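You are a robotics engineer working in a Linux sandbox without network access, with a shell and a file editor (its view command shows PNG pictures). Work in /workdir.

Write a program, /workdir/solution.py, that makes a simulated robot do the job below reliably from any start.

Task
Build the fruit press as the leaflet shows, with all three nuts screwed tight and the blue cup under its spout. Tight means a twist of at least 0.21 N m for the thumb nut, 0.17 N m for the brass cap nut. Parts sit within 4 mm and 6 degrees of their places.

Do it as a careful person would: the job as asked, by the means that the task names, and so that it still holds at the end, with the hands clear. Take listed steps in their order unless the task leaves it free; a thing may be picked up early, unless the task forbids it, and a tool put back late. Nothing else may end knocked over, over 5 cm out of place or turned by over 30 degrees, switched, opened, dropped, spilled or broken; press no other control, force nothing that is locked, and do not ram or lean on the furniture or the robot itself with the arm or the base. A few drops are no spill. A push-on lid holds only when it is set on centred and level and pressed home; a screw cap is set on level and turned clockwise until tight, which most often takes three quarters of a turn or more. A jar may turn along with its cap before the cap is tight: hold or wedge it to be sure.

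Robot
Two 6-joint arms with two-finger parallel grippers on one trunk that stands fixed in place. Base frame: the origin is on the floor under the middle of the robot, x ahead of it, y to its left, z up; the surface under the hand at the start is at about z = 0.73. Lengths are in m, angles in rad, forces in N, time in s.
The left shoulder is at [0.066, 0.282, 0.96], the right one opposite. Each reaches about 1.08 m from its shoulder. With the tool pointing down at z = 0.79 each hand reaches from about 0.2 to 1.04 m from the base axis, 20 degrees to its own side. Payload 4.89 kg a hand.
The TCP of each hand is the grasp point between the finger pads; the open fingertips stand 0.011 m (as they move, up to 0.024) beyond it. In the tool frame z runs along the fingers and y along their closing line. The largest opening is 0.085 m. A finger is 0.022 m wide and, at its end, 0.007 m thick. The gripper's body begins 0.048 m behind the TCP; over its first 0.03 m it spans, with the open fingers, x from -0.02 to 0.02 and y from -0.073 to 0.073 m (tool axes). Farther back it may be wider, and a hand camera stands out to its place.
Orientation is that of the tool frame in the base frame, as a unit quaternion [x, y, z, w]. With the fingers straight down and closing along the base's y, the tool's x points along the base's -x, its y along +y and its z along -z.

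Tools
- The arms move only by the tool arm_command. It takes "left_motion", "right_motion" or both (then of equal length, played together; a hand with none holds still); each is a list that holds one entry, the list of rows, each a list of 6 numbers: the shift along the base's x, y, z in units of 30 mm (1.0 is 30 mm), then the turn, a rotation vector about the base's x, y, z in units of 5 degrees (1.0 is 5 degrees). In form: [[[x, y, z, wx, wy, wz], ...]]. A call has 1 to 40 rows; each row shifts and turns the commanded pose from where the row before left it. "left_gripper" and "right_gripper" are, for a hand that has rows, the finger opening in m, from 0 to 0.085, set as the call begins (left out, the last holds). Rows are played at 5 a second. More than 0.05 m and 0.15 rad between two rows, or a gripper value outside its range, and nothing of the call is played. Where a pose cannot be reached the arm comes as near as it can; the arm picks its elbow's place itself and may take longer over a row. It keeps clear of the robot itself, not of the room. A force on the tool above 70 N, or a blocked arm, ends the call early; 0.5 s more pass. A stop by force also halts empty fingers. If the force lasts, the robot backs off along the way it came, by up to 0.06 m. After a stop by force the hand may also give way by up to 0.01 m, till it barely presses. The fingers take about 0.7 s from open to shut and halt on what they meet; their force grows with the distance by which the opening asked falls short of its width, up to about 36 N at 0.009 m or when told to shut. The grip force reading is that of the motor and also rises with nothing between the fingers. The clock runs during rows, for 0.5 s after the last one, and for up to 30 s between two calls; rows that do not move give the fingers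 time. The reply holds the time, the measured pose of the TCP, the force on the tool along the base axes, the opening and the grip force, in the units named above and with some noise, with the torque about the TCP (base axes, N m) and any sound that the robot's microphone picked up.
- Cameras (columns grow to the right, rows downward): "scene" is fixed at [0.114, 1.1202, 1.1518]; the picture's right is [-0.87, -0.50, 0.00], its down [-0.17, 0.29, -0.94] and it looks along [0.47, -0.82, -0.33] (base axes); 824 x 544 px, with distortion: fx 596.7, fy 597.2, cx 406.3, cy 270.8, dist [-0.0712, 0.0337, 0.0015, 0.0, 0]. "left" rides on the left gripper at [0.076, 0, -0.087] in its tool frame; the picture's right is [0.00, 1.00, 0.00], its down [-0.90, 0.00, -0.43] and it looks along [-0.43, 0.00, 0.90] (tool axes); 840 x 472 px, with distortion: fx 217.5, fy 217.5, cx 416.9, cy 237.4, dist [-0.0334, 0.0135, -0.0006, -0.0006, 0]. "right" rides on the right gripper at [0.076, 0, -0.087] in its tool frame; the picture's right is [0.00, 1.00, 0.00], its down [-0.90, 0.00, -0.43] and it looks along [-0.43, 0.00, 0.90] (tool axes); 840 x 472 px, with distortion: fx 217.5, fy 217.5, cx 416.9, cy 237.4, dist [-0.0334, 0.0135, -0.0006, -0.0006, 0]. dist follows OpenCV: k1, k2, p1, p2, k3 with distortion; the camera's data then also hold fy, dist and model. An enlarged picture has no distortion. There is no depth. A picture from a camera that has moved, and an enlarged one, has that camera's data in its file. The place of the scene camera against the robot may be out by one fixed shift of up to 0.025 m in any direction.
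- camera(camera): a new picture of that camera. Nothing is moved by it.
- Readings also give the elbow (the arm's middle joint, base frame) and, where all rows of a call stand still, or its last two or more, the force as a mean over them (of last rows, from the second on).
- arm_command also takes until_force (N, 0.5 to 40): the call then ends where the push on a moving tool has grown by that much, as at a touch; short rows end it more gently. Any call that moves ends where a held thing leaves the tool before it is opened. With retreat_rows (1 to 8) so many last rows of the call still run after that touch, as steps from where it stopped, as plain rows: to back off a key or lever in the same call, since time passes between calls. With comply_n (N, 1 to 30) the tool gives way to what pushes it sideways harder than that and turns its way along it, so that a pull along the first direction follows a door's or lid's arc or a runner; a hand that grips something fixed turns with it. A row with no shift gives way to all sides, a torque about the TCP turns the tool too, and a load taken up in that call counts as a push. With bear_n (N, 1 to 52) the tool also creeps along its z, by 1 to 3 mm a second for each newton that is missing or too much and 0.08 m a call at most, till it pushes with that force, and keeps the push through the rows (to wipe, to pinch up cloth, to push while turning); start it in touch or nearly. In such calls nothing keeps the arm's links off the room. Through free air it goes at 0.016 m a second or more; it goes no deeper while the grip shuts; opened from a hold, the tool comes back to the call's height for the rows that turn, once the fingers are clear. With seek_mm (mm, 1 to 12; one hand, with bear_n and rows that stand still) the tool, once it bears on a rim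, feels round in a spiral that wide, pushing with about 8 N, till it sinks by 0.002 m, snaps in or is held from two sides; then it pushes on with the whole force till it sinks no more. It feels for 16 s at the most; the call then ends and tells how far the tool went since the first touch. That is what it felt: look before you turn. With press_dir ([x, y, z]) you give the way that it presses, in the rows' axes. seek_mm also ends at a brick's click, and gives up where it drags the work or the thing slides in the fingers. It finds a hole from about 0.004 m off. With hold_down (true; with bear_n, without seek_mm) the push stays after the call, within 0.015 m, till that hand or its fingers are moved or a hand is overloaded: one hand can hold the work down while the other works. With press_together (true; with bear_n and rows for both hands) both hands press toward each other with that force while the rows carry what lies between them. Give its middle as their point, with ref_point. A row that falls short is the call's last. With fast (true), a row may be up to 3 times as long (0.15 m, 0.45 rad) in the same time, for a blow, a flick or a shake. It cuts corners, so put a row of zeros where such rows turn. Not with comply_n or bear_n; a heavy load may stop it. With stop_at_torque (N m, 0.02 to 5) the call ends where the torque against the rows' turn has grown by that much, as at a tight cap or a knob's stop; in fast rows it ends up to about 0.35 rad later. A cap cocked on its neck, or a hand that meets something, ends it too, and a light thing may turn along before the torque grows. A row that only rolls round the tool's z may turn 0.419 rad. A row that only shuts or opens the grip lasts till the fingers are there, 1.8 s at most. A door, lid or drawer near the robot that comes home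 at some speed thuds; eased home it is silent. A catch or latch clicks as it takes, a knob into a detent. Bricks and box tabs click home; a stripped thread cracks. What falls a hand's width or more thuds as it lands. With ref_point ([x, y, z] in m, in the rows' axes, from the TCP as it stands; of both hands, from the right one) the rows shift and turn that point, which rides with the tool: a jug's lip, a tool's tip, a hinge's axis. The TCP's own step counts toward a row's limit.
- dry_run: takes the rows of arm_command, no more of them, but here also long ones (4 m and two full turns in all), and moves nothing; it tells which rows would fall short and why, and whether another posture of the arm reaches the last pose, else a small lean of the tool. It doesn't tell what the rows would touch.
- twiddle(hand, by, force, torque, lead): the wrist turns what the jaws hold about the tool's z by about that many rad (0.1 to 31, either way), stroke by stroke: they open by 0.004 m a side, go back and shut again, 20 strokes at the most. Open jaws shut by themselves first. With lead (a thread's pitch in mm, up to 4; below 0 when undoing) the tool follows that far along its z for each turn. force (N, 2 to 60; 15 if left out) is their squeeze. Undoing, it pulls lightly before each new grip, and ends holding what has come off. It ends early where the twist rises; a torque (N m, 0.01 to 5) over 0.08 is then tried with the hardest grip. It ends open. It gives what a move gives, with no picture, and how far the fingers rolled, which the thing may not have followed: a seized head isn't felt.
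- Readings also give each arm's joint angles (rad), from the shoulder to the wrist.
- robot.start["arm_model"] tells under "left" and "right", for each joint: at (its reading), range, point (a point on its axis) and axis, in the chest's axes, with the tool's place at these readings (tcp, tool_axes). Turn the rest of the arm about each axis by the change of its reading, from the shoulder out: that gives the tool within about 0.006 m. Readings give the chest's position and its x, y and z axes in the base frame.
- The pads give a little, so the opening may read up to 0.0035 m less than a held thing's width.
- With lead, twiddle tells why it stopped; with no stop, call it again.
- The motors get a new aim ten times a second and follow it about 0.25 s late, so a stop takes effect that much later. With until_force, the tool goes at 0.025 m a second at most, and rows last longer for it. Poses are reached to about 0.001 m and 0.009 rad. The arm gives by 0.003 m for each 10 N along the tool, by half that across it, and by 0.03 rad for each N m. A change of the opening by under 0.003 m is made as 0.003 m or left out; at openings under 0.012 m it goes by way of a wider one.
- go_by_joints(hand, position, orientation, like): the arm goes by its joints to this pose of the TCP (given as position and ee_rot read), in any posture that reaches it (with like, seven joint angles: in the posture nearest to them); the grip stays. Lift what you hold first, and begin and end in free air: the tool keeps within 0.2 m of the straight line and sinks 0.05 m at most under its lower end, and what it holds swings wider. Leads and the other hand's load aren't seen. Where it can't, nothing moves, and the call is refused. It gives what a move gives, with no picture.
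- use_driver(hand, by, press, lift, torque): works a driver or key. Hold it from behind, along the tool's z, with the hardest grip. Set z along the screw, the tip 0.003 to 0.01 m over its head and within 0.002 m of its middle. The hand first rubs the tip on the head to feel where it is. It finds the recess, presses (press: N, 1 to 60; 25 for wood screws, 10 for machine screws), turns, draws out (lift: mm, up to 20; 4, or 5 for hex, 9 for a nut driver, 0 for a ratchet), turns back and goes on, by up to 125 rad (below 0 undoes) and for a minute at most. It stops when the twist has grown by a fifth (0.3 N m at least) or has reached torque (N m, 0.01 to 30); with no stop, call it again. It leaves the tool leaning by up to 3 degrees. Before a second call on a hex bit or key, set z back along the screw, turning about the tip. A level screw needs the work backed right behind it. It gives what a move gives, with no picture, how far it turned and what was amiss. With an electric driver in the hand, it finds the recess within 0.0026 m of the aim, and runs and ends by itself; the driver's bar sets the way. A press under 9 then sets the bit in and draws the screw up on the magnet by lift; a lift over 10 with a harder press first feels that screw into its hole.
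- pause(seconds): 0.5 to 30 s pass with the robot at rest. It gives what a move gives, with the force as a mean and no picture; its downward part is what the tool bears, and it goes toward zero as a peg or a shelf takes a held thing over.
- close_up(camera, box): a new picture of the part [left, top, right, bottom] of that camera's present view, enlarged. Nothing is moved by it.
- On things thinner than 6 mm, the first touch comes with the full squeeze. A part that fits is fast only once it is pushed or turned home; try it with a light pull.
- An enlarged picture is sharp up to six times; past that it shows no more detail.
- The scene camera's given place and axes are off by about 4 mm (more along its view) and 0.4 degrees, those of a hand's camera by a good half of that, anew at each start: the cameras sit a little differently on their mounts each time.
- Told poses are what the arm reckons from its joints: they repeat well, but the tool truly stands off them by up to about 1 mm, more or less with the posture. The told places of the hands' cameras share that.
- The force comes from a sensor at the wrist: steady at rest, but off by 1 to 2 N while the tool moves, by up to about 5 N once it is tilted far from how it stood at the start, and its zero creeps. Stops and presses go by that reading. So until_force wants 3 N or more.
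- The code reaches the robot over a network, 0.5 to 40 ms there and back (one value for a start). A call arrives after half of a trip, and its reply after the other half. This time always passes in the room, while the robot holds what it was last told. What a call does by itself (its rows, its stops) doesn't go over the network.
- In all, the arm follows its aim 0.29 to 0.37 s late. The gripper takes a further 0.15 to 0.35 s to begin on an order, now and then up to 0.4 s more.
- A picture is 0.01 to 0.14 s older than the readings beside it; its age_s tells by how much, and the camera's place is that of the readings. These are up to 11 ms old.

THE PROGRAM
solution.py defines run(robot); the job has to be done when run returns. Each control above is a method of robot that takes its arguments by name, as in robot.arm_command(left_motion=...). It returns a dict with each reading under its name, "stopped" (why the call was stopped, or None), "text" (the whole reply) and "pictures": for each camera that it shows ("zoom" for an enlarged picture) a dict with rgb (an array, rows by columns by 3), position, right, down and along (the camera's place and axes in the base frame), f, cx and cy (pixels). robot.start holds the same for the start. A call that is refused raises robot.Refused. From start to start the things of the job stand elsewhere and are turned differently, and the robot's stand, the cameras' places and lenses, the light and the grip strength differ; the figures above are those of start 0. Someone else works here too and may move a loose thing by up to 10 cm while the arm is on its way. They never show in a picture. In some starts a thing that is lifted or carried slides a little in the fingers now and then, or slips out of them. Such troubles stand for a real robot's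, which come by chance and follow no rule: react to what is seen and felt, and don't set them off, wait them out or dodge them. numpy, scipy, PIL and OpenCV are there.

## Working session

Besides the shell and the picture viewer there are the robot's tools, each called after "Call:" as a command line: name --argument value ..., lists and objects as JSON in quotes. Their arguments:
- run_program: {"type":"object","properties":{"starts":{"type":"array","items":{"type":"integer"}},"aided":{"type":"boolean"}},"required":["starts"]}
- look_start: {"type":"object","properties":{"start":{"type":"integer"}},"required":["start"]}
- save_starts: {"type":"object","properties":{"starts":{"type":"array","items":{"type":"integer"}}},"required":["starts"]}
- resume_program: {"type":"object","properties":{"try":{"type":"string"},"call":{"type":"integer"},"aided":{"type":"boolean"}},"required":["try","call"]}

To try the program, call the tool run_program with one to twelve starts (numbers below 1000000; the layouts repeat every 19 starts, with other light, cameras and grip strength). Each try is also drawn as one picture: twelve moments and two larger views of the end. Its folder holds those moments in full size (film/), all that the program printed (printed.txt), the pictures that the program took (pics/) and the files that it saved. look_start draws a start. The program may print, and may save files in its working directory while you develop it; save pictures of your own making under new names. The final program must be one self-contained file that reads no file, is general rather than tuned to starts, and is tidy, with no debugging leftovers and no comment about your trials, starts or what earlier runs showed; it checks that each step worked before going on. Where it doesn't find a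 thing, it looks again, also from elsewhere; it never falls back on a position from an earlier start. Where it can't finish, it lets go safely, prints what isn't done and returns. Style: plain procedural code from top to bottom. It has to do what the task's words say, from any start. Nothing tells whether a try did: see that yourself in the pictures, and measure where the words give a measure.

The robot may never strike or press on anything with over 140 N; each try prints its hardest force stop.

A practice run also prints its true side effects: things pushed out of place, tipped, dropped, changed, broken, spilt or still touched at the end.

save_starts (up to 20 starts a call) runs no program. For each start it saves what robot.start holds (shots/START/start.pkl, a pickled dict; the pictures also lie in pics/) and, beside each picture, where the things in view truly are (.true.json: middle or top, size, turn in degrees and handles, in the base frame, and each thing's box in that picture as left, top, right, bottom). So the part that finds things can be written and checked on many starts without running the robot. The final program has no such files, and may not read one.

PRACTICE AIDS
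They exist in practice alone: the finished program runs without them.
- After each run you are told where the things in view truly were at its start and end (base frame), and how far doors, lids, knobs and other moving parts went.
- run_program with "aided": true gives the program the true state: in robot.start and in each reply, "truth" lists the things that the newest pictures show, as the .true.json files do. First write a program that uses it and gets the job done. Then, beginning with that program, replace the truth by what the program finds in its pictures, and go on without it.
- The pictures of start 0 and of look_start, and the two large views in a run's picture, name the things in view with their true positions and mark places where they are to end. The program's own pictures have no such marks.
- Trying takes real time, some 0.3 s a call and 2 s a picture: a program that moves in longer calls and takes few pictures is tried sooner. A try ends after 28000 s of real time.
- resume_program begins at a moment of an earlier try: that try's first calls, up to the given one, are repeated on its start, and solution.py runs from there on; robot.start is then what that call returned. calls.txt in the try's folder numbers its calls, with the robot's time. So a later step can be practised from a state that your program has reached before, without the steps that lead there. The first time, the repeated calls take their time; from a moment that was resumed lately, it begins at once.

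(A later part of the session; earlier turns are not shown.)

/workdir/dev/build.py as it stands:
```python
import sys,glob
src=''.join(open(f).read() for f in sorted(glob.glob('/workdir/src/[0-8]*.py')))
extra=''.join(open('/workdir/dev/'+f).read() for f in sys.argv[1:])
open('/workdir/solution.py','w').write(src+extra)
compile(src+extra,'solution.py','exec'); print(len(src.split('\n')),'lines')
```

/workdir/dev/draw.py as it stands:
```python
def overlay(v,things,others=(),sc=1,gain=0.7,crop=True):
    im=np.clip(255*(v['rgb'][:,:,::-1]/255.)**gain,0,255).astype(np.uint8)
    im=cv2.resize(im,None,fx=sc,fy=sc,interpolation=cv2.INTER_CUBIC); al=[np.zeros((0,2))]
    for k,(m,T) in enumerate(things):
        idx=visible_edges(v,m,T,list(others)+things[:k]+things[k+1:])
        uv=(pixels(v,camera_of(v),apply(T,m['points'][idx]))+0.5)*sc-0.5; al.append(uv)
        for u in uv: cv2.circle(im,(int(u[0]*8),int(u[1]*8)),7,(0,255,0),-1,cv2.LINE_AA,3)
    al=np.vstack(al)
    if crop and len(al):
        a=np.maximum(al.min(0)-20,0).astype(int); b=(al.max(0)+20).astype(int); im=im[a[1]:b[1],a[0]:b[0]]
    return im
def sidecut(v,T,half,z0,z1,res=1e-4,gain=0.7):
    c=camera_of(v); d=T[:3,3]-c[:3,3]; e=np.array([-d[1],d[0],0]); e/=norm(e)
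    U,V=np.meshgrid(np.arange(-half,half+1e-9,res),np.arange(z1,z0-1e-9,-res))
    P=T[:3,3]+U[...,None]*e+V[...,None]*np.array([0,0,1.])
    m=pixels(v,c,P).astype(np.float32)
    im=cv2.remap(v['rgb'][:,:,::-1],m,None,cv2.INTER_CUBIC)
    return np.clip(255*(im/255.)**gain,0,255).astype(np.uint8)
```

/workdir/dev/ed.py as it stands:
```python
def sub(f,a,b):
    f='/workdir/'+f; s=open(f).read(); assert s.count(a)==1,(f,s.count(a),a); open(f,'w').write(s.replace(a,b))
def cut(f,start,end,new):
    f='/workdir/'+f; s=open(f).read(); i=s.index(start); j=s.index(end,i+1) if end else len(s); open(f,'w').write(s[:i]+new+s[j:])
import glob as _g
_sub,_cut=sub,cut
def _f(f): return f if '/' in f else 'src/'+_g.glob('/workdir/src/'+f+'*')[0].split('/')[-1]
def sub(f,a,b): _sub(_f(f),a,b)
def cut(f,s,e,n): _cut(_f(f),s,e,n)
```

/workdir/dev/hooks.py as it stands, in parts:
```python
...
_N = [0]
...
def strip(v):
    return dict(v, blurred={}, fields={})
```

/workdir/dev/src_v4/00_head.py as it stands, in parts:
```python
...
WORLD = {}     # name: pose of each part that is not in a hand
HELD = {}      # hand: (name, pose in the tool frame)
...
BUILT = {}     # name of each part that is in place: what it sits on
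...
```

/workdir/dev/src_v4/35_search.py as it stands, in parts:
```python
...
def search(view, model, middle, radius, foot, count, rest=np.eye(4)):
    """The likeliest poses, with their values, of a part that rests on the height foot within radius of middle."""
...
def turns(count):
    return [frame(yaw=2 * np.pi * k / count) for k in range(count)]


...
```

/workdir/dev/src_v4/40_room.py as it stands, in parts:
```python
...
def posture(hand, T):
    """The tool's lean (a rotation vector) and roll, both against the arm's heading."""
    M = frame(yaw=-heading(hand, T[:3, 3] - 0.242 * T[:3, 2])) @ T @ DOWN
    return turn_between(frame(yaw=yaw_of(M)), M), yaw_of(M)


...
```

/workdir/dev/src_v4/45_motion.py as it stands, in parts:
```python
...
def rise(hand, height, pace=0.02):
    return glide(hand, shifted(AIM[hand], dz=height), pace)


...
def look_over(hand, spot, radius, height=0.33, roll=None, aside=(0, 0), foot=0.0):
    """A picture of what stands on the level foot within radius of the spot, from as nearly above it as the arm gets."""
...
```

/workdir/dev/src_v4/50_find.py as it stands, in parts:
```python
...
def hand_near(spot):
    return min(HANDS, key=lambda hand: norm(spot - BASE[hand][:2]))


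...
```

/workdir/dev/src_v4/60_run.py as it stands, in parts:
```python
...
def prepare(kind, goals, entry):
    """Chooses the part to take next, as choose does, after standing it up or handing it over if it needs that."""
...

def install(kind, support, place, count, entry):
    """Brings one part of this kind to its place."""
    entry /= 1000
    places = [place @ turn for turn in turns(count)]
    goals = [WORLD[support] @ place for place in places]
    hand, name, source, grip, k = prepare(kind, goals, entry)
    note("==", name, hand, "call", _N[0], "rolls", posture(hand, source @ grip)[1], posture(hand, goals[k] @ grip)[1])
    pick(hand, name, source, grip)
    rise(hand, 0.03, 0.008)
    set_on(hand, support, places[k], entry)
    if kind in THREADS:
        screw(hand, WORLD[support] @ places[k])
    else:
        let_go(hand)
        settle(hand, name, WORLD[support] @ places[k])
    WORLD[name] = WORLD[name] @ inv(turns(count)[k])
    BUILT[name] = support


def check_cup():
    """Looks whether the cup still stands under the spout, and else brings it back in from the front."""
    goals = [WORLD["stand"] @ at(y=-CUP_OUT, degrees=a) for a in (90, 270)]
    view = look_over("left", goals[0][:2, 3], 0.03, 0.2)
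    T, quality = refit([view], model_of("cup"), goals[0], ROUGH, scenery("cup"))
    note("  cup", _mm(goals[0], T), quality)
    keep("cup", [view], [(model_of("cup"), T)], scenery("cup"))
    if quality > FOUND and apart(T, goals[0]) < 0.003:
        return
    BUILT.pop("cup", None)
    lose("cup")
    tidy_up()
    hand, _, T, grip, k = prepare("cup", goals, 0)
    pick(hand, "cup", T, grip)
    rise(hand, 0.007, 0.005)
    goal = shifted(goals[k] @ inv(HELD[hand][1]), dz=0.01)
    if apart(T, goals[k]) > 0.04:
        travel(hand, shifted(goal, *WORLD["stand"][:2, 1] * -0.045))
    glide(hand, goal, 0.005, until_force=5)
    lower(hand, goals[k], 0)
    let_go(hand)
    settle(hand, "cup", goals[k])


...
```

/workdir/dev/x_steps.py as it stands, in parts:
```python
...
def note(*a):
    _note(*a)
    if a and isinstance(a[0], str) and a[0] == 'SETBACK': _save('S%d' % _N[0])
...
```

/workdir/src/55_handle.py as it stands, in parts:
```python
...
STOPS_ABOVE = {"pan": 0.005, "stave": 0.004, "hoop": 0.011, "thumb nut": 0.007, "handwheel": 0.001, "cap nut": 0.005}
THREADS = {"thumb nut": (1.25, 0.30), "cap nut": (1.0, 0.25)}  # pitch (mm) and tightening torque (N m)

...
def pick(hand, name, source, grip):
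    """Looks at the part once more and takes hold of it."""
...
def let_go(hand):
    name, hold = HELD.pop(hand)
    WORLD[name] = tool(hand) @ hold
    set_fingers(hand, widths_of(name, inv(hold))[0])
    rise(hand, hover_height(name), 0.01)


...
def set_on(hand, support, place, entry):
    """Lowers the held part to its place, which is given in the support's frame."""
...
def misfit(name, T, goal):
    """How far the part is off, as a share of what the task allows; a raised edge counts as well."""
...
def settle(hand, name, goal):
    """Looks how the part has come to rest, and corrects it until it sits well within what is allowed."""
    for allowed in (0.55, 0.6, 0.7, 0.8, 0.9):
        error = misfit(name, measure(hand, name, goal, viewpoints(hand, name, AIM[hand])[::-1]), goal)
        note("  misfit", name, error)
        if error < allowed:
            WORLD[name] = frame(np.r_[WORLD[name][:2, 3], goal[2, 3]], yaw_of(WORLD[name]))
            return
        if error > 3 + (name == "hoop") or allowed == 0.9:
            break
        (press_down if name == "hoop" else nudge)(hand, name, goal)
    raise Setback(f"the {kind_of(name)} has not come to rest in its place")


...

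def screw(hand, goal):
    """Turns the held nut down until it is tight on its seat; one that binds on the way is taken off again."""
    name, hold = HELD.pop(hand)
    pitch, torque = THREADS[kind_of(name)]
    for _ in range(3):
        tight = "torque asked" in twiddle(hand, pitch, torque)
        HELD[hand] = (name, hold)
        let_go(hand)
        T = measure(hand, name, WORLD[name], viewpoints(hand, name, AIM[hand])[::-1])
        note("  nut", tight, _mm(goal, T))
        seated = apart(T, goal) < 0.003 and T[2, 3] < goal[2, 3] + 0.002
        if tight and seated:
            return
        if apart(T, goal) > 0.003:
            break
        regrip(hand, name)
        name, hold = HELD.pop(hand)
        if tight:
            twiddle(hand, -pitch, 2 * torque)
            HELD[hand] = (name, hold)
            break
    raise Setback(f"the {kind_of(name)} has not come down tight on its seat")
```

View /workdir/m.png

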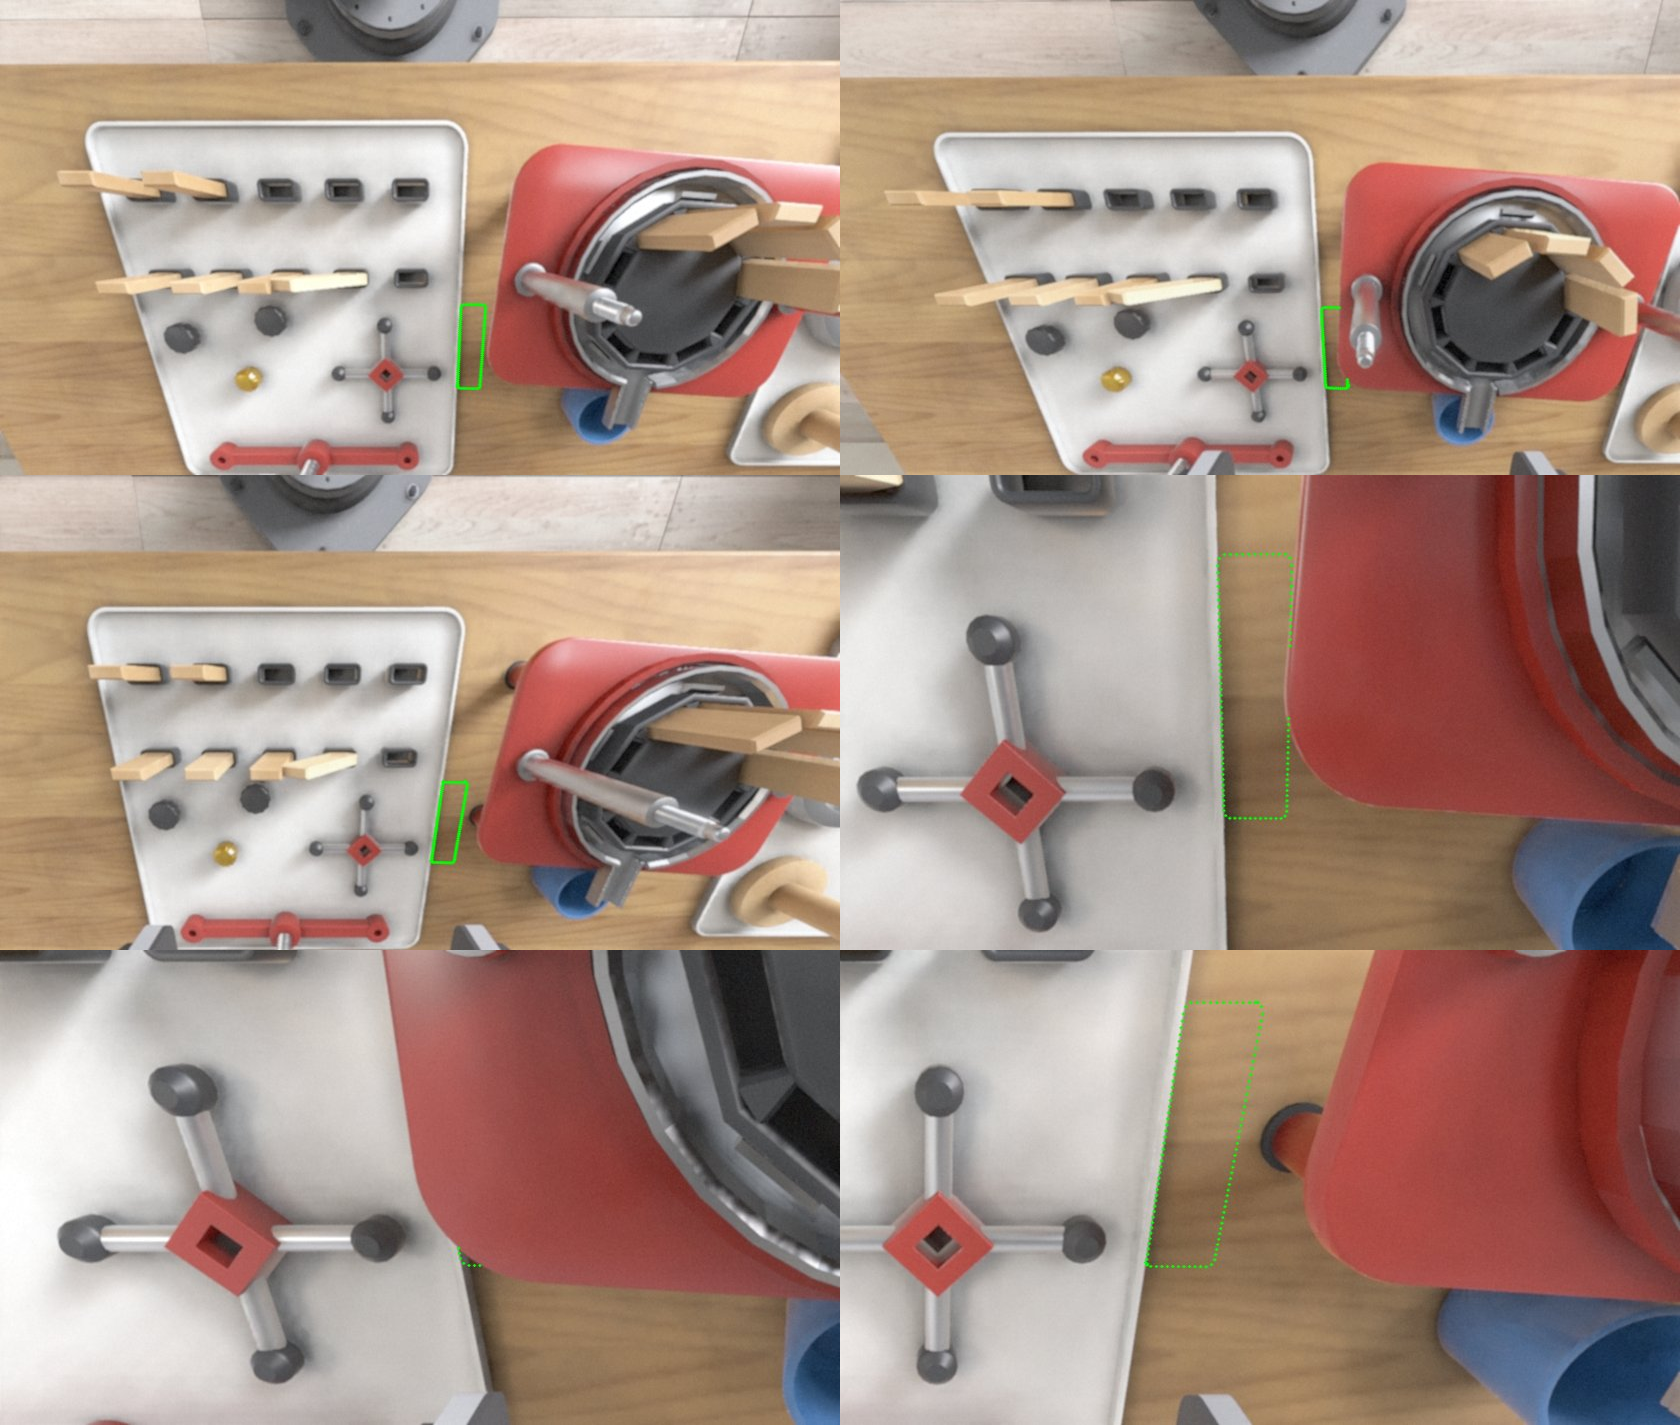

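```bash
cd /workdir; python - <<'EOF'
import glob,re
for d in sorted(glob.glob('runs/0[34]*')):
    try: L=open(d+'/log.txt').read().split('\n')
    except: continue
    for i,l in enumerate(L):
        if 'is not in the fingers' in l and l.startswith('SETBACK'):
            prev=[x for x in L[:i] if x.strip().startswith('#')]
            pos=lambda x: re.search(r'\[([-\d., ]+)\] F',x).group(1)
            nm=[x for x in L[:i] if x.startswith('==')][-1].split(' call')[0]
            fa=[x for x in L[i:] if x.strip().startswith('found again')][:1]
            end=[x for x in L[i:] if x.startswith(('DONE','GIVEUP','FAIL'))][:1]
            row=re.search(r'row (\d+)',prev[-1]); n=re.search(r'n=(\d+)',prev[-1])
            print(d[5:],nm[3:],'|',pos(prev[-2]),'->',pos(prev[-1]),'row',row and row.group(1),'/',n and n.group(1),'|',fa and fa[0][12:],end)
EOF
```

```text
Traceback (most recent call last):
  File "<stdin>", line 9, in <module>
IndexError: list index out of range
```

```bash
cd /workdir; cat src/30_vision.py src/35_search.py | grep -v '^$'
```

```text
# ---------------------------------------------------------------- fitting shapes to pictures
NUDGES = [twist(1e-5 * axis) for axis in np.eye(6)]
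FAR, NEAR = (0.008, 0.005, 0.003, 0.0015, 0.0008, 0.0005), (0.003, 0.0015, 0.0008, 0.0005)
def camera_of(view):
    return view["told"] @ MOUNT[view["hand"]]
def pixels(view, camera, points):
    q = (points - camera[:3, 3]) @ camera[:3, :3]
    depth = np.maximum(q[..., 2], 1e-3)
    x, y = q[..., 0] / depth, q[..., 1] / depth
    if "dist" in view:
        k1, k2, p1, p2 = view["dist"][:4]
        r2 = np.minimum(x * x + y * y, 6.0)
        gain = 1 + k1 * r2 + k2 * r2 * r2
        x, y = x * gain + 2 * p1 * x * y + p2 * (r2 + 2 * x * x), y * gain + p1 * (r2 + 2 * y * y) + 2 * p2 * x * y
    return np.stack([view["cx"] + view["f"] * x, view["cy"] + view.get("fy", view["f"]) * y], -1)
def outer_edges(model, eye):
    """Which of the model's edge points are on an outline or a crease for an eye at this place in its frame."""
    rays = (eye - model["points"]) / norm(eye - model["points"], axis=1)[:, None]
    f1, f2, along = ((rays * model[key]).sum(1) for key in ("n1", "n2", "tangents"))
    crease = (model["n1"] * model["n2"]).sum(1) < 0.85
    drawn = ((f1 * f2 < 0) | ((f1 > 0) & (f2 > 0) & crease)) & (np.abs(along) < 0.95)
    drawn[drawn] = ~hidden((model["points"] + 1e-4 * (model["n1"] + model["n2"]))[drawn], eye, model["bodies"])
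    return drawn
def visible_edges(view, model, T, others):
    """Indices of the model's edge points that this view should show."""
    camera, points = camera_of(view), apply(T, model["points"] + 1e-4 * (model["n1"] + model["n2"]))
    foot = np.clip(points[:, 2].min(), STATE["table"], STATE["table"] + TRAY_TOP)
    drawn = outer_edges(model, apply(inv(T), camera[:3, 3])) & (points[:, 2] > foot + 0.003)
    uv = pixels(view, camera, points)
    rows, columns = view["rgb"].shape[:2]
    index = np.flatnonzero(drawn & (uv > 5).all(1) & (uv < (columns - 6, rows - 6)).all(1))
    for other, W in list(others) + view["fingers"]:
        index = index[~hidden(apply(inv(W), points[index]), apply(inv(W), camera[:3, 3]), other["bodies"])]
    return index
def edge_candidates(view, uv, normals, step):
    """The strongest colour edges along each normal: their offsets in pixels and their weights."""
    blur = round(max(0.8, 0.6 * step) * 2) / 2
    if blur not in view["blurred"]:
        view["blurred"][blur] = cv2.GaussianBlur(view["rgb"].astype(np.float32), (0, 0), blur)
    offsets = np.arange(-15, 16) * step
    profile = 0
    for side in (-2.0, 0.0, 2.0):
        line = uv[:, None] + offsets[None, :, None] * normals[:, None] + side * (normals[:, ::-1] * (1, -1))[:, None]
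        profile = profile + cv2.remap(view["blurred"][blur], line.astype(np.float32), None, cv2.INTER_LINEAR,
                                      borderMode=cv2.BORDER_REPLICATE) / 3
    change = profile[:, 2:] - profile[:, :-2]
    slope = norm(change - 0.5 * change.mean(2, keepdims=True), axis=2) / (profile[:, 1:-1].mean(2) + 60)
    before, here, after = slope[:, :-2], slope[:, 1:-1], slope[:, 2:]
    peaks = np.where((here > before) & (here >= after), here, 0)
    exact = offsets[2:-2] + step * 0.5 * (after - before) / np.maximum(2 * here - before - after, 1e-9)
    best = np.argsort(-peaks, axis=1)[:, :4]
    strength = np.take_along_axis(peaks, best, 1)
    weights = strength ** 3 / (strength ** 3 + 0.03 ** 3) * np.sqrt(strength / (strength[:, :1] + 1e-9))
    return np.where(strength > 0, np.take_along_axis(exact, best, 1), 0), weights
def measure_edges(view, points, tangents, reach):
    """Looks for edges within reach (m) across these world points."""
    camera = camera_of(view)
    uv = pixels(view, camera, points)
    along = pixels(view, camera, points + 1e-4 * tangents) - uv
    normals = along[:, ::-1] * (1, -1) / (norm(along, axis=1)[:, None] + 1e-12)
    scale = view["f"] / np.median((points - camera[:3, 3]) @ camera[:3, 2])
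    step = max(0.6, reach * scale / 12)
    return (uv, normals, step, scale) + edge_candidates(view, uv, normals, step)
def solve_edges(jacobian, offsets, weights, widths, prior, x):
    """The step that lays the most points on edges, each point choosing softly among its candidates."""
    dx = np.zeros(len(x))
    for shrink in (1.0, 1.0, 0.7, 0.7, 0.5, 0.5, 0.35, 0.35):
        width = np.maximum(widths * shrink, 0.9)[:, None]
        w = weights * np.exp(-0.5 * ((offsets - (jacobian @ dx)[:, None]) / width) ** 2)
        w = w / (w.sum(1, keepdims=True) + 0.25) / width ** 2
        H = (jacobian * w.sum(1)[:, None]).T @ jacobian + np.diag(prior ** -2.0)
        dx = np.linalg.solve(H, jacobian.T @ (w * offsets).sum(1) - x / prior ** 2)
    return dx
def fit_all(views, things, slack, reaches, others=(), mount=None, pivot=np.eye(4)):
    """Adjusts the poses of things, a list of (model, pose), and with mount that hand's camera too.
    slack gives how far a pose may move along and about the axes of pivot, a frame in the thing's own.
    Returns the poses and their scores."""
    count = 6 * len(things)
    prior = np.maximum(np.r_[np.tile(slack, len(things)), [0.002] * 3 + [0.004] * 3], 1e-7)
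    x = np.zeros(count + 6)
    first_mount = MOUNT[mount] if mount else None
    poses = [T for _, T in things]
    for reach in reaches:
        blocks = []
        for view in views:
            camera = camera_of(view)
            for k, (model, _) in enumerate(things):
                T = poses[k]
                rest = [(m, W) for j, ((m, _), W) in enumerate(zip(things, poses)) if j != k]
                index = visible_edges(view, model, T, list(others) + rest)
                if len(index) < 6:
                    continue
                P = model["points"][index]
                uv, normals, step, _, offsets, weights = measure_edges(
                    view, apply(T, P), model["tangents"][index] @ T[:3, :3].T, reach)
                J = np.zeros((len(P), len(x)))
                for i, nudge in enumerate(NUDGES):
                    if slack[i]:
                        moved = apply(T @ pivot @ nudge @ inv(pivot), P)
                        J[:, 6 * k + i] = ((pixels(view, camera, moved) - uv) * normals).sum(1) / 1e-5
                    if mount:
                        J[:, count + i] = ((pixels(view, camera @ nudge, apply(T, P)) - uv) * normals).sum(1) / 1e-5
                blocks.append((J, offsets, weights, np.full(len(P), 5 * step if step > 0.6 else 2.0)))
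        if not blocks:
            return poses, [0.0] * len(things)
        x += solve_edges(*map(np.concatenate, zip(*blocks)), prior, x)
        poses = [T @ pivot @ twist(x[6 * k:6 * k + 6]) @ inv(pivot) for k, (_, T) in enumerate(things)]
        if mount:
            MOUNT[mount] = first_mount @ twist(x[count:])
    placed = [(model, T) for (model, _), T in zip(things, poses)]
    return poses, [score(views, *placed[k], list(others) + placed[:k] + placed[k + 1:]) for k in range(len(placed))]
def fit(views, model, T, slack, reaches, others=(), pivot=np.eye(4)):
    slack = np.multiply(slack, [1, 1, 1, 1, 1, model["symmetry"] > 0])
    poses, scores = fit_all(views, [(model, T)], slack, reaches, others, pivot=pivot)
    return poses[0], scores[0]
def score(views, model, T, others=()):
    """The share of the model's visible edge points that lie on an edge in the pictures."""
    hits = [np.zeros(0)]
    for view in views:
        index = visible_edges(view, model, T, others)
        if len(index) >= 6:
            _, _, _, scale, offsets, weights = measure_edges(
                view, apply(T, model["points"][index]), model["tangents"][index] @ T[:3, :3].T, 0)
            hits.append((weights * np.exp(-0.5 * (offsets / max(1.0, 0.0003 * scale)) ** 2)).max(1))
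    hits = np.concatenate(hits)
    return hits.sum() / (len(hits) + 5)
# ---------------------------------------------------------------- searching pictures for parts
def coloured(rgb, colour):
    """How well each pixel has this colour, from 0 to 1."""
    r, g, b = np.moveaxis(np.log(rgb + 6.0), -1, 0)
    warm, yellow = r - g, g - b
    def above(value, limit, softness):
        return np.clip((value - limit) / softness + 0.5, 0, 1)
    grey = above(0.27, np.abs(warm), 0.1) * above(0.3, np.abs(yellow), 0.1)
    dark = grey * above(np.log(0.6 * np.percentile(rgb.max(-1), 90) + 6), np.maximum(r, b), 0.25)
    red = above(warm, 0.62, 0.15)
    return {"red": red, "dark": dark, "red or dark": np.maximum(red, dark), "grey": grey * (1 - 0.7 * dark),
            "blue": above(b - r, 0.45, 0.2), "brass": above(yellow - warm, 0.36, 0.16),
            "wood": above(r - b, 0.35, 0.15) * (1 - red)}[colour]
def top_view(view, middle, z, radius, cell):
    """The picture as it would lie on the level z; rows run along y and columns along x."""
    steps = np.arange(-int(radius / cell), int(radius / cell) + 1) * cell
    x, y = np.meshgrid(middle[0] + steps, middle[1] + steps)
    uv = pixels(view, camera_of(view), np.stack([x, y, x * 0 + z], -1)).astype(np.float32)
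    rgb = cv2.remap(cv2.GaussianBlur(view["rgb"].astype(np.float32), (0, 0), 0.7), uv, None, cv2.INTER_LINEAR,
                    borderMode=cv2.BORDER_REPLICATE)
    return rgb * BALANCE[view["hand"]], x, y, (uv > 0).all(-1) & (uv < view["rgb"].shape[1::-1]).all(-1)
def edge_field(rgb):
    """Edge directions as doubled angles, with a strength that saturates."""
    smooth = cv2.GaussianBlur(rgb, (0, 0), 0.8)
    gx, gy = (cv2.Sobel(smooth, -1, dx, 1 - dx) / (8 * smooth.mean(2, keepdims=True) + 480) for dx in (1, 0))
    c, s = (gx * gx - gy * gy).sum(2), 2 * (gx * gy).sum(2)
    strength = np.hypot(c, s) + 0.025 ** 2
    return c / strength, s / strength
def outline_template(model, T, cell):
    """The outline and the filled area of a part from above, as correlation kernels; if upright, only at its level."""
    P, t = apply(T, model["points"]), model["tangents"] @ T[:3, :3].T
    solids = [apply(T, corners) for corners in model["solids"]]
    if tilt_of(T) < 0.01:
        upward = (model["n1"] + model["n2"])[:, 2] > -0.01
        keep = (np.abs(P[:, 2] - model["level"]) < 0.0045) & (np.abs(t[:, 2]) < 0.3) & upward
        solids = [Q for Q in solids if abs(Q[:, 2].max() - model["level"]) < 0.0045]
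    else:
        keep = outer_edges(model, apply(inv(T), (0, 0, 10))) & (np.abs(t[:, 2]) < 0.7)
    half = int(np.abs(np.vstack(solids + [P[keep]])[:, :2]).max() / cell) + 3
    column, row = (np.round(P[keep, :2] / cell).astype(int) + half).T
    angle = 2 * np.arctan2(t[keep, 0], -t[keep, 1])
    kernels = np.zeros((3, 2 * half + 1, 2 * half + 1), np.float32)
    np.add.at(kernels[0], (row, column), np.cos(angle) / keep.sum())
    np.add.at(kernels[1], (row, column), np.sin(angle) / keep.sum())
    for Q in solids:
        cv2.fillConvexPoly(kernels[2], cv2.convexHull(np.round(Q[:, :2] / cell).astype(np.int32) + half), 1)
    kernels[2] /= kernels[2].sum()
    return kernels
def search(view, model, middle, radius, foot, count, rest=np.eye(4)):
    """The likeliest poses, with their values, of a part that rests on the height foot within radius of middle."""
    corners = apply(rest, model["corners"])
    level = model["level"] if tilt_of(rest) < 0.01 else 0.6 * corners[:, 2].max()
    symmetry = model["symmetry"] if abs(rest[2, 2]) > 0.99 else 1
    size = norm(corners[:, :2], axis=1).max()
    cell = 0.001 if size < 0.03 else 0.0015 if size < 0.07 else 0.002
    rgb, x, y, seen = top_view(view, middle, foot + level, radius + size, cell)
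    fields = [f * seen for f in edge_field(rgb) + (coloured(rgb, model["colour"]).astype(np.float32),)]
    steps = int(2 * np.pi / symmetry * size / cell / 2.5) + 1 if symmetry else 1
    best, best_yaw = np.full(x.shape, -1.0), np.zeros(x.shape)
    for yaw in np.arange(steps) * 2 * np.pi / max(symmetry, 1) / steps:
        c, s, fill = (cv2.filter2D(f, -1, k, borderType=cv2.BORDER_CONSTANT)
                      for f, k in zip(fields, outline_template(model, frame(yaw=yaw) @ rest, cell)))
        value = (c + s + 0.2) * np.clip(fill / 0.7, 0, 1)
        best_yaw[value > best] = yaw
        best = np.maximum(best, value)
    best[np.hypot(x - middle[0], y - middle[1]) > radius] = -1
    found = []
    while len(found) < count and best.max() > 0.3:
        peak = np.unravel_index(best.argmax(), best.shape)
        found.append((frame((x[peak], y[peak], foot), best_yaw[peak]) @ rest, best[peak]))
        best[np.hypot(x - x[peak], y - y[peak]) < max(0.012, size / 4)] = -1
    return found
def likeliest(views, model, T, moves, others, cell=0.001):
    """The pose T @ move whose edges lie best on those in the pictures, blurred to this cell size."""
    poses = T @ np.array(moves)
    turn = poses[:, :3, :3].transpose(0, 2, 1)
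    value = np.zeros(len(poses))
    for view in views:
        camera = camera_of(view)
        index = visible_edges(view, model, T, others)
        index = index[::len(index) // 300 + 1]
        if len(index) >= 6:
            points = model["points"][index] @ turn + poses[:, None, :3, 3]
            uv = pixels(view, camera, points)
            along = pixels(view, camera, points + 1e-4 * model["tangents"][index] @ turn) - uv
            angle = 2 * np.arctan2(along[..., 0], -along[..., 1])
            zoom = round(min(1, norm(points[0].mean(0) - camera[:3, 3]) / view["f"] / cell), 2)
            if zoom not in view["fields"]:
                view["fields"][zoom] = edge_field(cv2.resize(view["rgb"].astype(np.float32), None, fx=zoom, fy=zoom,
                                                             interpolation=cv2.INTER_AREA))
            c, s = (cv2.remap(field, ((uv + 0.5) * zoom - 0.5).astype(np.float32), None, cv2.INTER_LINEAR)
                    for field in view["fields"][zoom])
            value += (c * np.cos(angle) + s * np.sin(angle)).sum(1)
    return poses[value.argmax()] if value.any() else T
def jolts(model, scale, count):
    """No move, then a scatter of small ones about the part's middle."""
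    middle = frame(model["points"].mean(0))
    size = norm(model["corners"] - middle[:3, 3], axis=1).max()
    spread = np.r_[[0.004] * 3, np.multiply(min(0.005 / size, 0.25), (1, 1, model["symmetry"] > 0))]
    steps = np.random.default_rng(round(100 * scale)).normal(0, scale * spread, (count, 6))
    return [np.eye(4)] + [middle @ twist(x) @ inv(middle) for x in steps]
def polish(views, model, T, others, scales):
    """The best fit, with its score, that is reached from T by jolts of these sizes."""
    middle, slack = frame(model["points"].mean(0)), (0.004, 0.004, 0.004, 0.1, 0.1, 0.1)
    for scale in scales:
        T, quality = max((fit(views, model, T @ jolt, slack, NEAR[:3], others, middle)
                          for jolt in jolts(model, scale, 8 * (scale > 0))), key=lambda result: result[1])
    return T, quality
def tumble(views, model, T, others):
    """The pose near T, however raised or tilted, that fits the views best, and its score."""
    middle = frame(model["points"].mean(0))
    ray = camera_of(views[0])[:3, 3] - (T @ middle)[:3, 3]
    tilts = [middle @ twist((0, 0, 0, *T[:3, :3].T @ (a, b, 0))) @ inv(middle)
             for a in np.arange(-3, 4) * 0.13 for b in np.arange(-3, 4) * 0.13]
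    lifts = [inv(T) @ frame(ray / norm(ray) * lift) @ T for lift in np.arange(-0.008, 0.05, 0.004)]
    scales = (2.2, 1.8, 1.4, 1, 0.7, 0.4) if np.ptp(model["corners"], axis=0).max() > 0.14 else (1, 0.7, 0.4)
    T = likeliest(views, model, T, [lift @ tilt for lift in lifts for tilt in tilts], (), 0.0025 * scales[0])
    for scale in scales:
        T = likeliest(views, model, T, jolts(model, scale, 500), others, 0.0025 * scale)
    return polish(views, model, T, others, [0])
def turns(count):
    return [frame(yaw=2 * np.pi * k / count) for k in range(count)]
def nearby(model):
    """Level moves of up to 12 mm and 16 degrees."""
    steps = np.arange(-12, 13, 2)
    angles = {0: [0], 1: range(-16, 17, 2)}.get(model["symmetry"], range(-6, 7, 2))
    return [at(x, y, 0, a) for x in steps for y in steps for a in angles]
```

```bash
cd /workdir; cat > dev/slips.py <<'EOF'
import glob,re,sys
for d in sorted(glob.glob('/workdir/runs/%s'%(sys.argv[1] if len(sys.argv)>1 else '0*'))):
    try: L=open(d+'/log.txt').read().split('\n')
    except: continue
    for i,l in enumerate(L):
        if 'is not in the fingers' in l and l.startswith('SETBACK'):
          try:
            prev=[x for x in L[:i] if x.strip().startswith('#')]
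            pos=lambda x: re.search(r'\[([-\d., ]+)\] F',x).group(1).replace(' ','')
            nm=[x for x in L[:i] if x.startswith('==')][-1].split(' call')[0]
            fa=[x for x in L[i:] if x.strip().startswith('found again')][:1]
            end=[x for x in L[i:] if x.startswith(('DONE','GIVEUP','FAIL'))][:1]
            row=re.search(r'row (\d+)',prev[-1]); n=re.search(r'n=(\d+)',prev[-1])
            print(d[14:],nm[3:],'|',prev[-1].split()[0],pos(prev[-2]),'->',pos(prev[-1]),'row',row and row.group(1),'/',n and n.group(1),'|',fa and fa[0].strip()[12:],end)
          except Exception as e: print(d,l)
EOF
python dev/slips.py
```

```text
027_start21 pan left | #138 0.698,0.3215,0.8657 -> 0.698,0.3212,1.0069 row 5 / 15 | [] ['FAIL Traceback (most recent call last):']
027_start23 pan left | #70 0.6941,0.6767,0.7947 -> 0.656,0.4986,1.0151 row 12 / 26 | pan [584.26 545.1  735.29] ['FAIL Traceback (most recent call last):']
027_start24 hoop left | #331 0.5748,0.4498,0.7994 -> 0.5754,0.45,0.9446 row 6 / 22 | hoop [582.56 467.58 735.09] ['FAIL Traceback (most recent call last):']
027_start24 cap nut left | #570 0.6159,0.2498,1.0462 -> 0.6164,0.2499,1.0768 row 5 / 5 | [] ['FAIL Traceback (most recent call last):']
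027_start28 pan left | #179 0.531,0.2387,0.8703 -> 0.5305,0.2392,1.0057 row 5 / 15 | [] ['FAIL Traceback (most recent call last):']
/workdir/runs/030_start20 SETBACK the hoop is not in the fingers any more
037_start43 thumb nut 0 left | #406 0.6766,-0.1513,0.7657 -> 0.6766,-0.1515,0.7953 row 5 / 5 | thumb nut 0 [ 707.83 -184.71  735.59] ['GIVEUP 17 thumb nut']
037_start44 hoop left | #317 0.5513,0.478,0.7982 -> 0.5525,0.4759,0.8702 row 4 / 21 | hoop [558.39 438.76 734.59] ['DONE True']
037_start44 hoop left | #330 0.5585,0.3861,0.7989 -> 0.5593,0.3768,0.9456 row 7 / 20 | hoop [561.07 396.61 734.59] ['DONE True']
037_start56 stave 6 left | #248 0.3732,-0.241,0.8562 -> 0.4062,-0.1143,0.8868 row 8 / 28 | stave 6 [ 393.78 -163.73  735.19] ['DONE True']
037_start58 stave 7 left | #176 0.515,-0.165,0.8559 -> 0.6249,0.0111,1.0248 row 13 / 26 | stave 7 [604.33 -24.61 734.99] ['GIVEUP 11 stave']
037_start58 stave 5 left | #269 0.5074,-0.2768,0.8543 -> 0.5981,0.051,0.9387 row 17 / 29 | stave 5 [ 579.38 -195.34  734.99] ['GIVEUP 11 stave']
042_start58 hoop left | #427 0.5611,0.3648,0.7684 -> 0.5613,0.3648,0.7988 row 5 / 5 | hoop [549.37 416.03 734.75] 0.17 ['GIVEUP 18 handwheel']
044_start57 stave 1 left | #295 0.4852,-0.1062,0.8561 -> 0.4923,0.0907,0.9148 row 13 / 29 | stave 1 [489.41  45.25 735.14] 0.27 ['DONE True']
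044_start63 hoop left | #357 0.5736,0.1667,0.9413 -> 0.5741,0.1667,0.9269 row 6 / 12 | hoop [613.2  198.35 888.59] 8.35 ['GIVEUP 13 hoop']
044_start69 plunger left | #635 0.5982,0.4758,0.8251 -> 0.5979,0.4758,0.8556 row 5 / 5 | plunger [598.42 475.69 733.92] 0.13 ['GIVEUP 14 plunger']
044_start73 floor left | #95 0.4247,0.7083,0.7999 -> 0.4562,0.628,0.8199 row 6 / 35 | floor [472.58 648.76 734.56] 0.75 ['GIVEUP 7 stave']
044_start73 stave 3 left | #306 0.5407,-0.0087,0.8559 -> 0.5367,0.0545,0.9124 row 6 / 22 | stave 3 [639.94 222.16 785.37] 86.73 ['GIVEUP 7 stave']
```

```bash
cd /workdir; cat dev/t_drop.py; cat dev/t_close.py; cat dev/x_drop.py; cat dev/x_rec.py; ls runs/*/close*.pkl | tr '\n' ' '
```

```text
import sys; sys.path.insert(0,'/workdir/dev')
from eng import *
import time
FILES=sorted(glob.glob('/workdir/runs/038*/drop*.pkl'))
def case(i):
    d=pickle.load(open(FILES[i],'rb'))
    WORLD.clear(); WORLD.update(d['WORLD']); MOUNT.update(d['MOUNT']); BALANCE.update(d['BALANCE']); STATE['table']=d['table']
    return d
def patch(v,spot,r=0.13,px=220):
    rgb,x,y,_=top_view(v,spot,STATE['table']+0.015,r,2*r/px)
    return np.ascontiguousarray(np.clip(255*(rgb[:,:,::-1].transpose(1,0,2)[::-1,::-1]/255)**0.8,0,255).astype(np.uint8))
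if __name__=='__main__':
    ims=[]
    for i in range(len(FILES)):
        d=case(i); im=patch(d['views'][0],d['spot'],px=190); cv2.putText(im,'%d %s'%(i,d['name']),(2,12),0,0.45,(0,0,0),3); cv2.putText(im,'%d %s'%(i,d['name']),(2,12),0,0.45,(0,255,255),1); ims.append(im)
    mont(ims,8)
from eng import *
def closecase(f):
    d=pickle.load(open(f,'rb')); WORLD.clear(); WORLD.update(d['WORLD']); MOUNT.update(d['MOUNT']); BALANCE.update(d['BALANCE']); STATE['table']=d['table']; return d
def raw(v,w=420):
    im=v['rgb'][:,:,::-1]; im=(255*(im/255.)**0.6).astype(np.uint8); h,W=im.shape[:2]; im=im[:,W//2-h//2:W//2+h//2]; return cv2.resize(im,(w,w))
if __name__=='__main__':
    ims=[]
    for f in sys.argv[1:]:
        d=closecase(f); ims+=[raw(v) for v in d['views']]
    mont(ims,3)

def views_of(spot, radius, height, foot=0.0):
    hand = hand_near(spot)
    return [look_over(hand, spot, radius, height, None, np.multiply(a, height), foot) for a in ((0, 0), (-0.1, 0.33), (-0.1, -0.33))]
def drop(name, rng):
    for hand in sorted(HANDS, key=lambda h: norm(WORLD[name][:2, 3] - BASE[h][:2])):
        way = plan(hand, name, WORLD[name], [WORLD[name]], 0.02)
        if way: break
    pick(hand, name, *way[1:3]); rise(hand, 0.03, 0.008)
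    for _ in range(50):
        xy = WORLD['stand'][:2, 3] + (AIM[hand][:2, 3] - WORLD['stand'][:2, 3]) * rng.uniform(0.25, 1) + rng.normal(size=2) * 0.02
        goal = twist(np.r_[0, 0, 0, rng.normal(size=2) * (0.12 if kind_of(name) in ('pan', 'floor', 'hoop', 'handwheel') else 0.35), 0]) @ AIM[hand]; goal[:3, 3] = np.r_[xy, AIM[hand][2, 3]]
        room = headroom(hand, goal, OPEN, height_map(0.02), HELD[hand])
        goal = shifted(goal, dz=rng.uniform(0.02, 0.07) - room)
        if np.isfinite(room) and headroom(hand, goal, OPEN, height_map(0.02), HELD[hand]) > 0.01 and route(hand, AIM[hand], goal, 0.03, HELD[hand]): break
    travel(hand, goal)
    name, hold = HELD.pop(hand); LOST[name] = (tool(hand) @ hold)[:2, 3]
    set_fingers(hand, widths_of(name)[0] + 0.008); rise(hand, 0.04)
def run(robot):
    cfg = _json.load(open('/workdir/dev/cfg.json'))
    try:
        begin(robot); assert persist(survey)
        rng = np.random.default_rng(int(abs(WORLD['stand'][0, 3]) * 1e6))
        names = ['stave 0', 'stave 9', 'stave 5', 'stave 2', 'thumb nut 0', 'thumb nut 1', 'cap nut', 'plunger', 'cup', 'crossbar', 'hoop', 'handwheel', 'pan', 'floor']
        for k, name in enumerate(rng.permutation(names)[:cfg['count']]):
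            name = str(name)
            try:
                drop(name, rng); spot = LOST.pop(name)
                views = views_of(spot, 0.17, 0.3)
                _pk.dump(dict(name=name, spot=spot, views=[strip(v) for v in views], WORLD=dict(WORLD), MOUNT=dict(MOUNT), BALANCE=dict(BALANCE), table=STATE['table'], N=_N[0]), open('drop%d.pkl' % k, 'wb'))
                note('DROPPED', name, spot, 'call', _N[0])
            except Exception:
                note('FAIL', _tb.format_exc())
                for h in list(HELD): put_down_here(h)
    except Exception:
        note('FAIL', _tb.format_exc())

def drop(name, rng):
    for hand in sorted(HANDS, key=lambda h: norm(WORLD[name][:2, 3] - BASE[h][:2])):
        way = plan(hand, name, WORLD[name], [WORLD[name]], 0.02)
        if way: break
    pick(hand, name, *way[1:3]); rise(hand, 0.03, 0.008)
    for _ in range(50):
        xy = WORLD['stand'][:2, 3] + (AIM[hand][:2, 3] - WORLD['stand'][:2, 3]) * rng.uniform(0.3, 1) + rng.normal(size=2) * 0.02
        goal = twist(np.r_[0, 0, 0, rng.normal(size=2) * (0.1 if kind_of(name) in ('pan', 'floor', 'hoop', 'handwheel', 'crossbar') else 0.35), 0]) @ AIM[hand]; goal[:3, 3] = np.r_[xy, AIM[hand][2, 3]]
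        room = headroom(hand, goal, OPEN, height_map(0.02), HELD[hand])
        goal = shifted(goal, dz=rng.uniform(0.02, 0.07) - room)
        if np.isfinite(room) and headroom(hand, goal, OPEN, height_map(0.02), HELD[hand]) > 0.01 and route(hand, AIM[hand], goal, 0.03, HELD[hand]): break
    travel(hand, goal)
    name, hold = HELD.pop(hand); LOST[name] = (tool(hand) @ hold)[:2, 3]
    set_fingers(hand, widths_of(name)[0] + 0.008); rise(hand, 0.04)
def home(name):
    for _ in range(4):
        if fallen(name): set_upright(name); continue
        if apart(WORLD[name], HOME[name]) < 0.01 and tilt_of(WORLD[name]) < 0.05: return
        goals = equal_poses(name, HOME[name]); c = choose([name], goals, 0.02)
        if c:
            hand, _, source, grip, k = c; note('== home', name, hand, 'call', _N[0]); pick(hand, name, source, grip); rise(hand, 0.03, 0.008); set_down(hand, goals[k]); HOME[name] = goals[k]; return
        if kind_of(name) in ACROSS and tilt_of(WORLD[name]) > 0.15: set_upright(name)
        else: raise Setback('no grip')
    raise Setback('still not home')
def persist3(action, *arguments):
    for roll, leftward in ((0, 2), (0, 2), (1.3, -20)):
        STATE.update(roll=roll, leftward=leftward)
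        try:
            tidy_up(); action(*arguments); return True
        except (Setback, STATE["robot"].Refused) as setback:
            note("SETBACK", setback, "call", _N[0]); _save('S%d' % _N[0])
            if 'nowhere' in str(setback): return False
    return False
_RECORDS = ('READINGS', 'AIM', 'BASE', 'LENS', 'BALANCE', 'CAMERA', 'MOUNT', 'WORLD', 'HELD', 'HOME', 'LOST', 'BUILT')
def _save(k):
    d = {n: globals()[n] for n in _RECORDS if n != 'READINGS'}; d['LENS'] = {h: strip(v) for h, v in LENS.items()}
    d['STATE'] = {a: b for a, b in STATE.items() if a != 'robot'}; d['N'] = _N[0]
    _pk.dump(d, open('state%s.pkl' % k, 'wb'))
def run(robot):
    cfg = _json.load(open('/workdir/dev/cfg.json'))
    try:
        if cfg.get('from'):
            d = _pk.load(open('/workdir/runs/%s/state%s.pkl' % (cfg['from'], cfg['state']), 'rb'))
            for n in _RECORDS[1:]: globals()[n].update(d.get(n, {}))
            STATE.update(d['STATE'], robot=robot); READINGS.update(robot.start); _N[0] = d['N']
            note('RESULT', cfg['name'], persist3(home, cfg['name'])); return
        begin(robot); assert persist(survey)
        rng = np.random.default_rng(int(abs(WORLD['stand'][0, 3]) * 1e6))
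        for k, name in enumerate(cfg['always'] + list(rng.permutation(cfg['names']))[:cfg['count']]):
            name = str(name)
            if name not in WORLD: continue
            try:
                drop(name, rng); note('DROPPED', name, LOST[name], 'call', _N[0], 'real', round(_time.time() - _T0)); _save('D%d' % _N[0])
                note('RESULT', name, persist3(home, name))
            except Exception:
                note('FAIL', _tb.format_exc())
            for h in list(HELD): put_down_here(h)
            LOST.clear()
    except Exception:
        note('FAIL', _tb.format_exc())
runs/039_start43/close0420.pkl runs/039_start43/close0479.pkl runs/039_start43/close0499.pkl runs/039_start43/close0511.pkl runs/039_start43/close0540.pkl runs/040_start58/close0282.pkl runs/040_start58/close0296.pkl runs/040_start58/close0315.pkl runs/040_start58/close0327.pkl runs/040_start58/close0341.pkl runs/041_start58/close0395.pkl runs/042_start58/close0282.pkl runs/042_start58/close0418.pkl runs/042_start58/close0440.pkl runs/043_start0/close0067.pkl runs/043_start0/close0105.pkl runs/043_start0/close0148.pkl runs/043_start0/close0190.pkl runs/043_start0/close0212.pkl runs/043_start0/close0234.pkl runs/043_start0/close0256.pkl runs/043_start0/close0278.pkl runs/043_start0/close0300.pkl runs/043_start0/close0322.pkl runs/043_start0/close0344.pkl runs/043_start0/close0366.pkl runs/043_start0/close0388.pkl runs/043_start0/close0418.pkl runs/043_start0/close0447.pkl runs/043_start13/close0067.pkl runs/043_start13/close0121.pkl runs/043_start13/close0135.pkl runs/043_start13/close0195.pkl runs/043_start13/close0233.pkl runs/043_start20/close0069.pkl runs/043_start20/close0101.pkl runs/043_start20/close0133.pkl runs/043_start20/close0164.pkl runs/043_start20/close0197.pkl runs/043_start20/close0222.pkl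 runs/043_start20/close0268.pkl runs/043_start22/close0067.pkl runs/043_start22/close0092.pkl runs/043_start22/close0125.pkl runs/043_start22/close0156.pkl runs/043_start22/close0187.pkl runs/043_start22/close0217.pkl runs/043_start22/close0237.pkl runs/043_start22/close0250.pkl runs/043_start22/close0276.pkl runs/043_start22/close0289.pkl runs/043_start22/close0302.pkl runs/043_start22/close0315.pkl runs/043_start22/close0328.pkl runs/043_start22/close0347.pkl runs/043_start22/close0393.pkl runs/043_start22/close0433.pkl runs/043_start22/close0464.pkl runs/043_start22/close0495.pkl runs/043_start22/close0528.pkl runs/043_start22/close0640.pkl runs/043_start30/close0067.pkl runs/043_start30/close0089.pkl runs/043_start30/close0133.pkl runs/043_start30/close0171.pkl runs/043_start30/close0183.pkl runs/043_start30/close0197.pkl runs/043_start30/close0210.pkl runs/043_start30/close0243.pkl runs/043_start30/close0264.pkl runs/043_start30/close0290.pkl runs/043_start30/close0310.pkl runs/043_start30/close0334.pkl runs/043_start30/close0365.pkl runs/043_start30/close0483.pkl runs/043_start4/close0067.pkl runs/043_start4/close0110.pkl runs/043_start4/close0143.pkl runs/043_start4/close0169.pkl runs/044_start57/close0308.pkl runs/044_start59/close0103.pkl runs/044_start63/close0341.pkl runs/044_start63/close0457.pkl runs/044_start66/close0392.pkl runs/044_start69/close0342.pkl runs/044_start69/close0648.pkl runs/044_start71/close0452.pkl runs/044_start71/close0594.pkl runs/044_start71/close0628.pkl runs/044_start73/close0108.pkl runs/044_start73/close0120.pkl runs/044_start73/close0132.pkl runs/044_start73/close0319.pkl runs/044_start73/close0331.pkl runs/044_start73/close0345.pkl runs/044_start73/close0357.pkl runs/044_start77/close0551.pkl 
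```

```bash
cd /workdir; cat > /tmp/e2.py <<'EOF'
import sys; sys.path.insert(0,'/workdir/dev')
from ed import *
sub('55_handle','''error > 3 + (name == "hoop") or''','''error > NEARLY or''')
sub('55_handle','''THREADS = {''','''NEARLY = 3.5  # up to this misfit a part is corrected where it is
THREADS = {''')
cut('60_run','def install(','def check_cup(','''def install(kind, support, place, count, entry):
    """Brings one part of this kind to its place. A hoop that binds on the staves is never lifted: they would follow."""
    places = [place @ turn for turn in turns(count)]
    goals = [WORLD[support] @ place for place in places]
    if kind == "hoop" and misfit(kind, WORLD[kind], goals[0]) < NEARLY:
        hand, name, k = hand_near(goals[0][:2, 3]), kind, 0
        look_over(hand, goals[0][:2, 3], 0.07, 0.27)
    else:
        hand, name, source, grip, k = prepare(kind, goals, entry / 1000)
        note("==", name, hand, "call", _N[0], "rolls", posture(hand, source @ grip)[1], posture(hand, goals[k] @ grip)[1])
        pick(hand, name, source, grip)
        rise(hand, 0.03, 0.008)
        set_on(hand, support, places[k], entry / 1000)
        if kind not in THREADS:
            let_go(hand)
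    (screw if kind in THREADS else settle)(hand, name, WORLD[support] @ places[k])
    WORLD[name] = WORLD[name] @ inv(turns(count)[k])
    BUILT[name] = support


''')
sub('55_handle','''def screw(hand, goal):
    """Turns the held nut down until it is tight on its seat; one that binds on the way is taken off again."""
    name, hold = HELD.pop(hand)''','''def screw(hand, name, goal):
    """Turns the held nut down until it is tight on its seat; one that binds on the way is taken off again."""
    _, hold = HELD.pop(hand)''')
sub('55_handle','''        name, hold = HELD.pop(hand)
        if tight:''','''        _, hold = HELD.pop(hand)
        if tight:''')
EOF
python /tmp/e2.py; echo '{"first":13,"last":14,"from":"044_start71"}' > dev/cfg.json; python dev/build.py hooks.py x_steps.py; grep STEP runs/044_start71/log.txt | tail -3;  grep STEP runs/044_start69/log.txt | tail -3
```

```text
1830 lines
STEP 11 after call 267 real 526
STEP 12 after call 287 real 561
STEP 13 after call 307 real 593
STEP 12 after call 287 real 542
STEP 13 after call 307 real 575
STEP 14 after call 398 real 840
```

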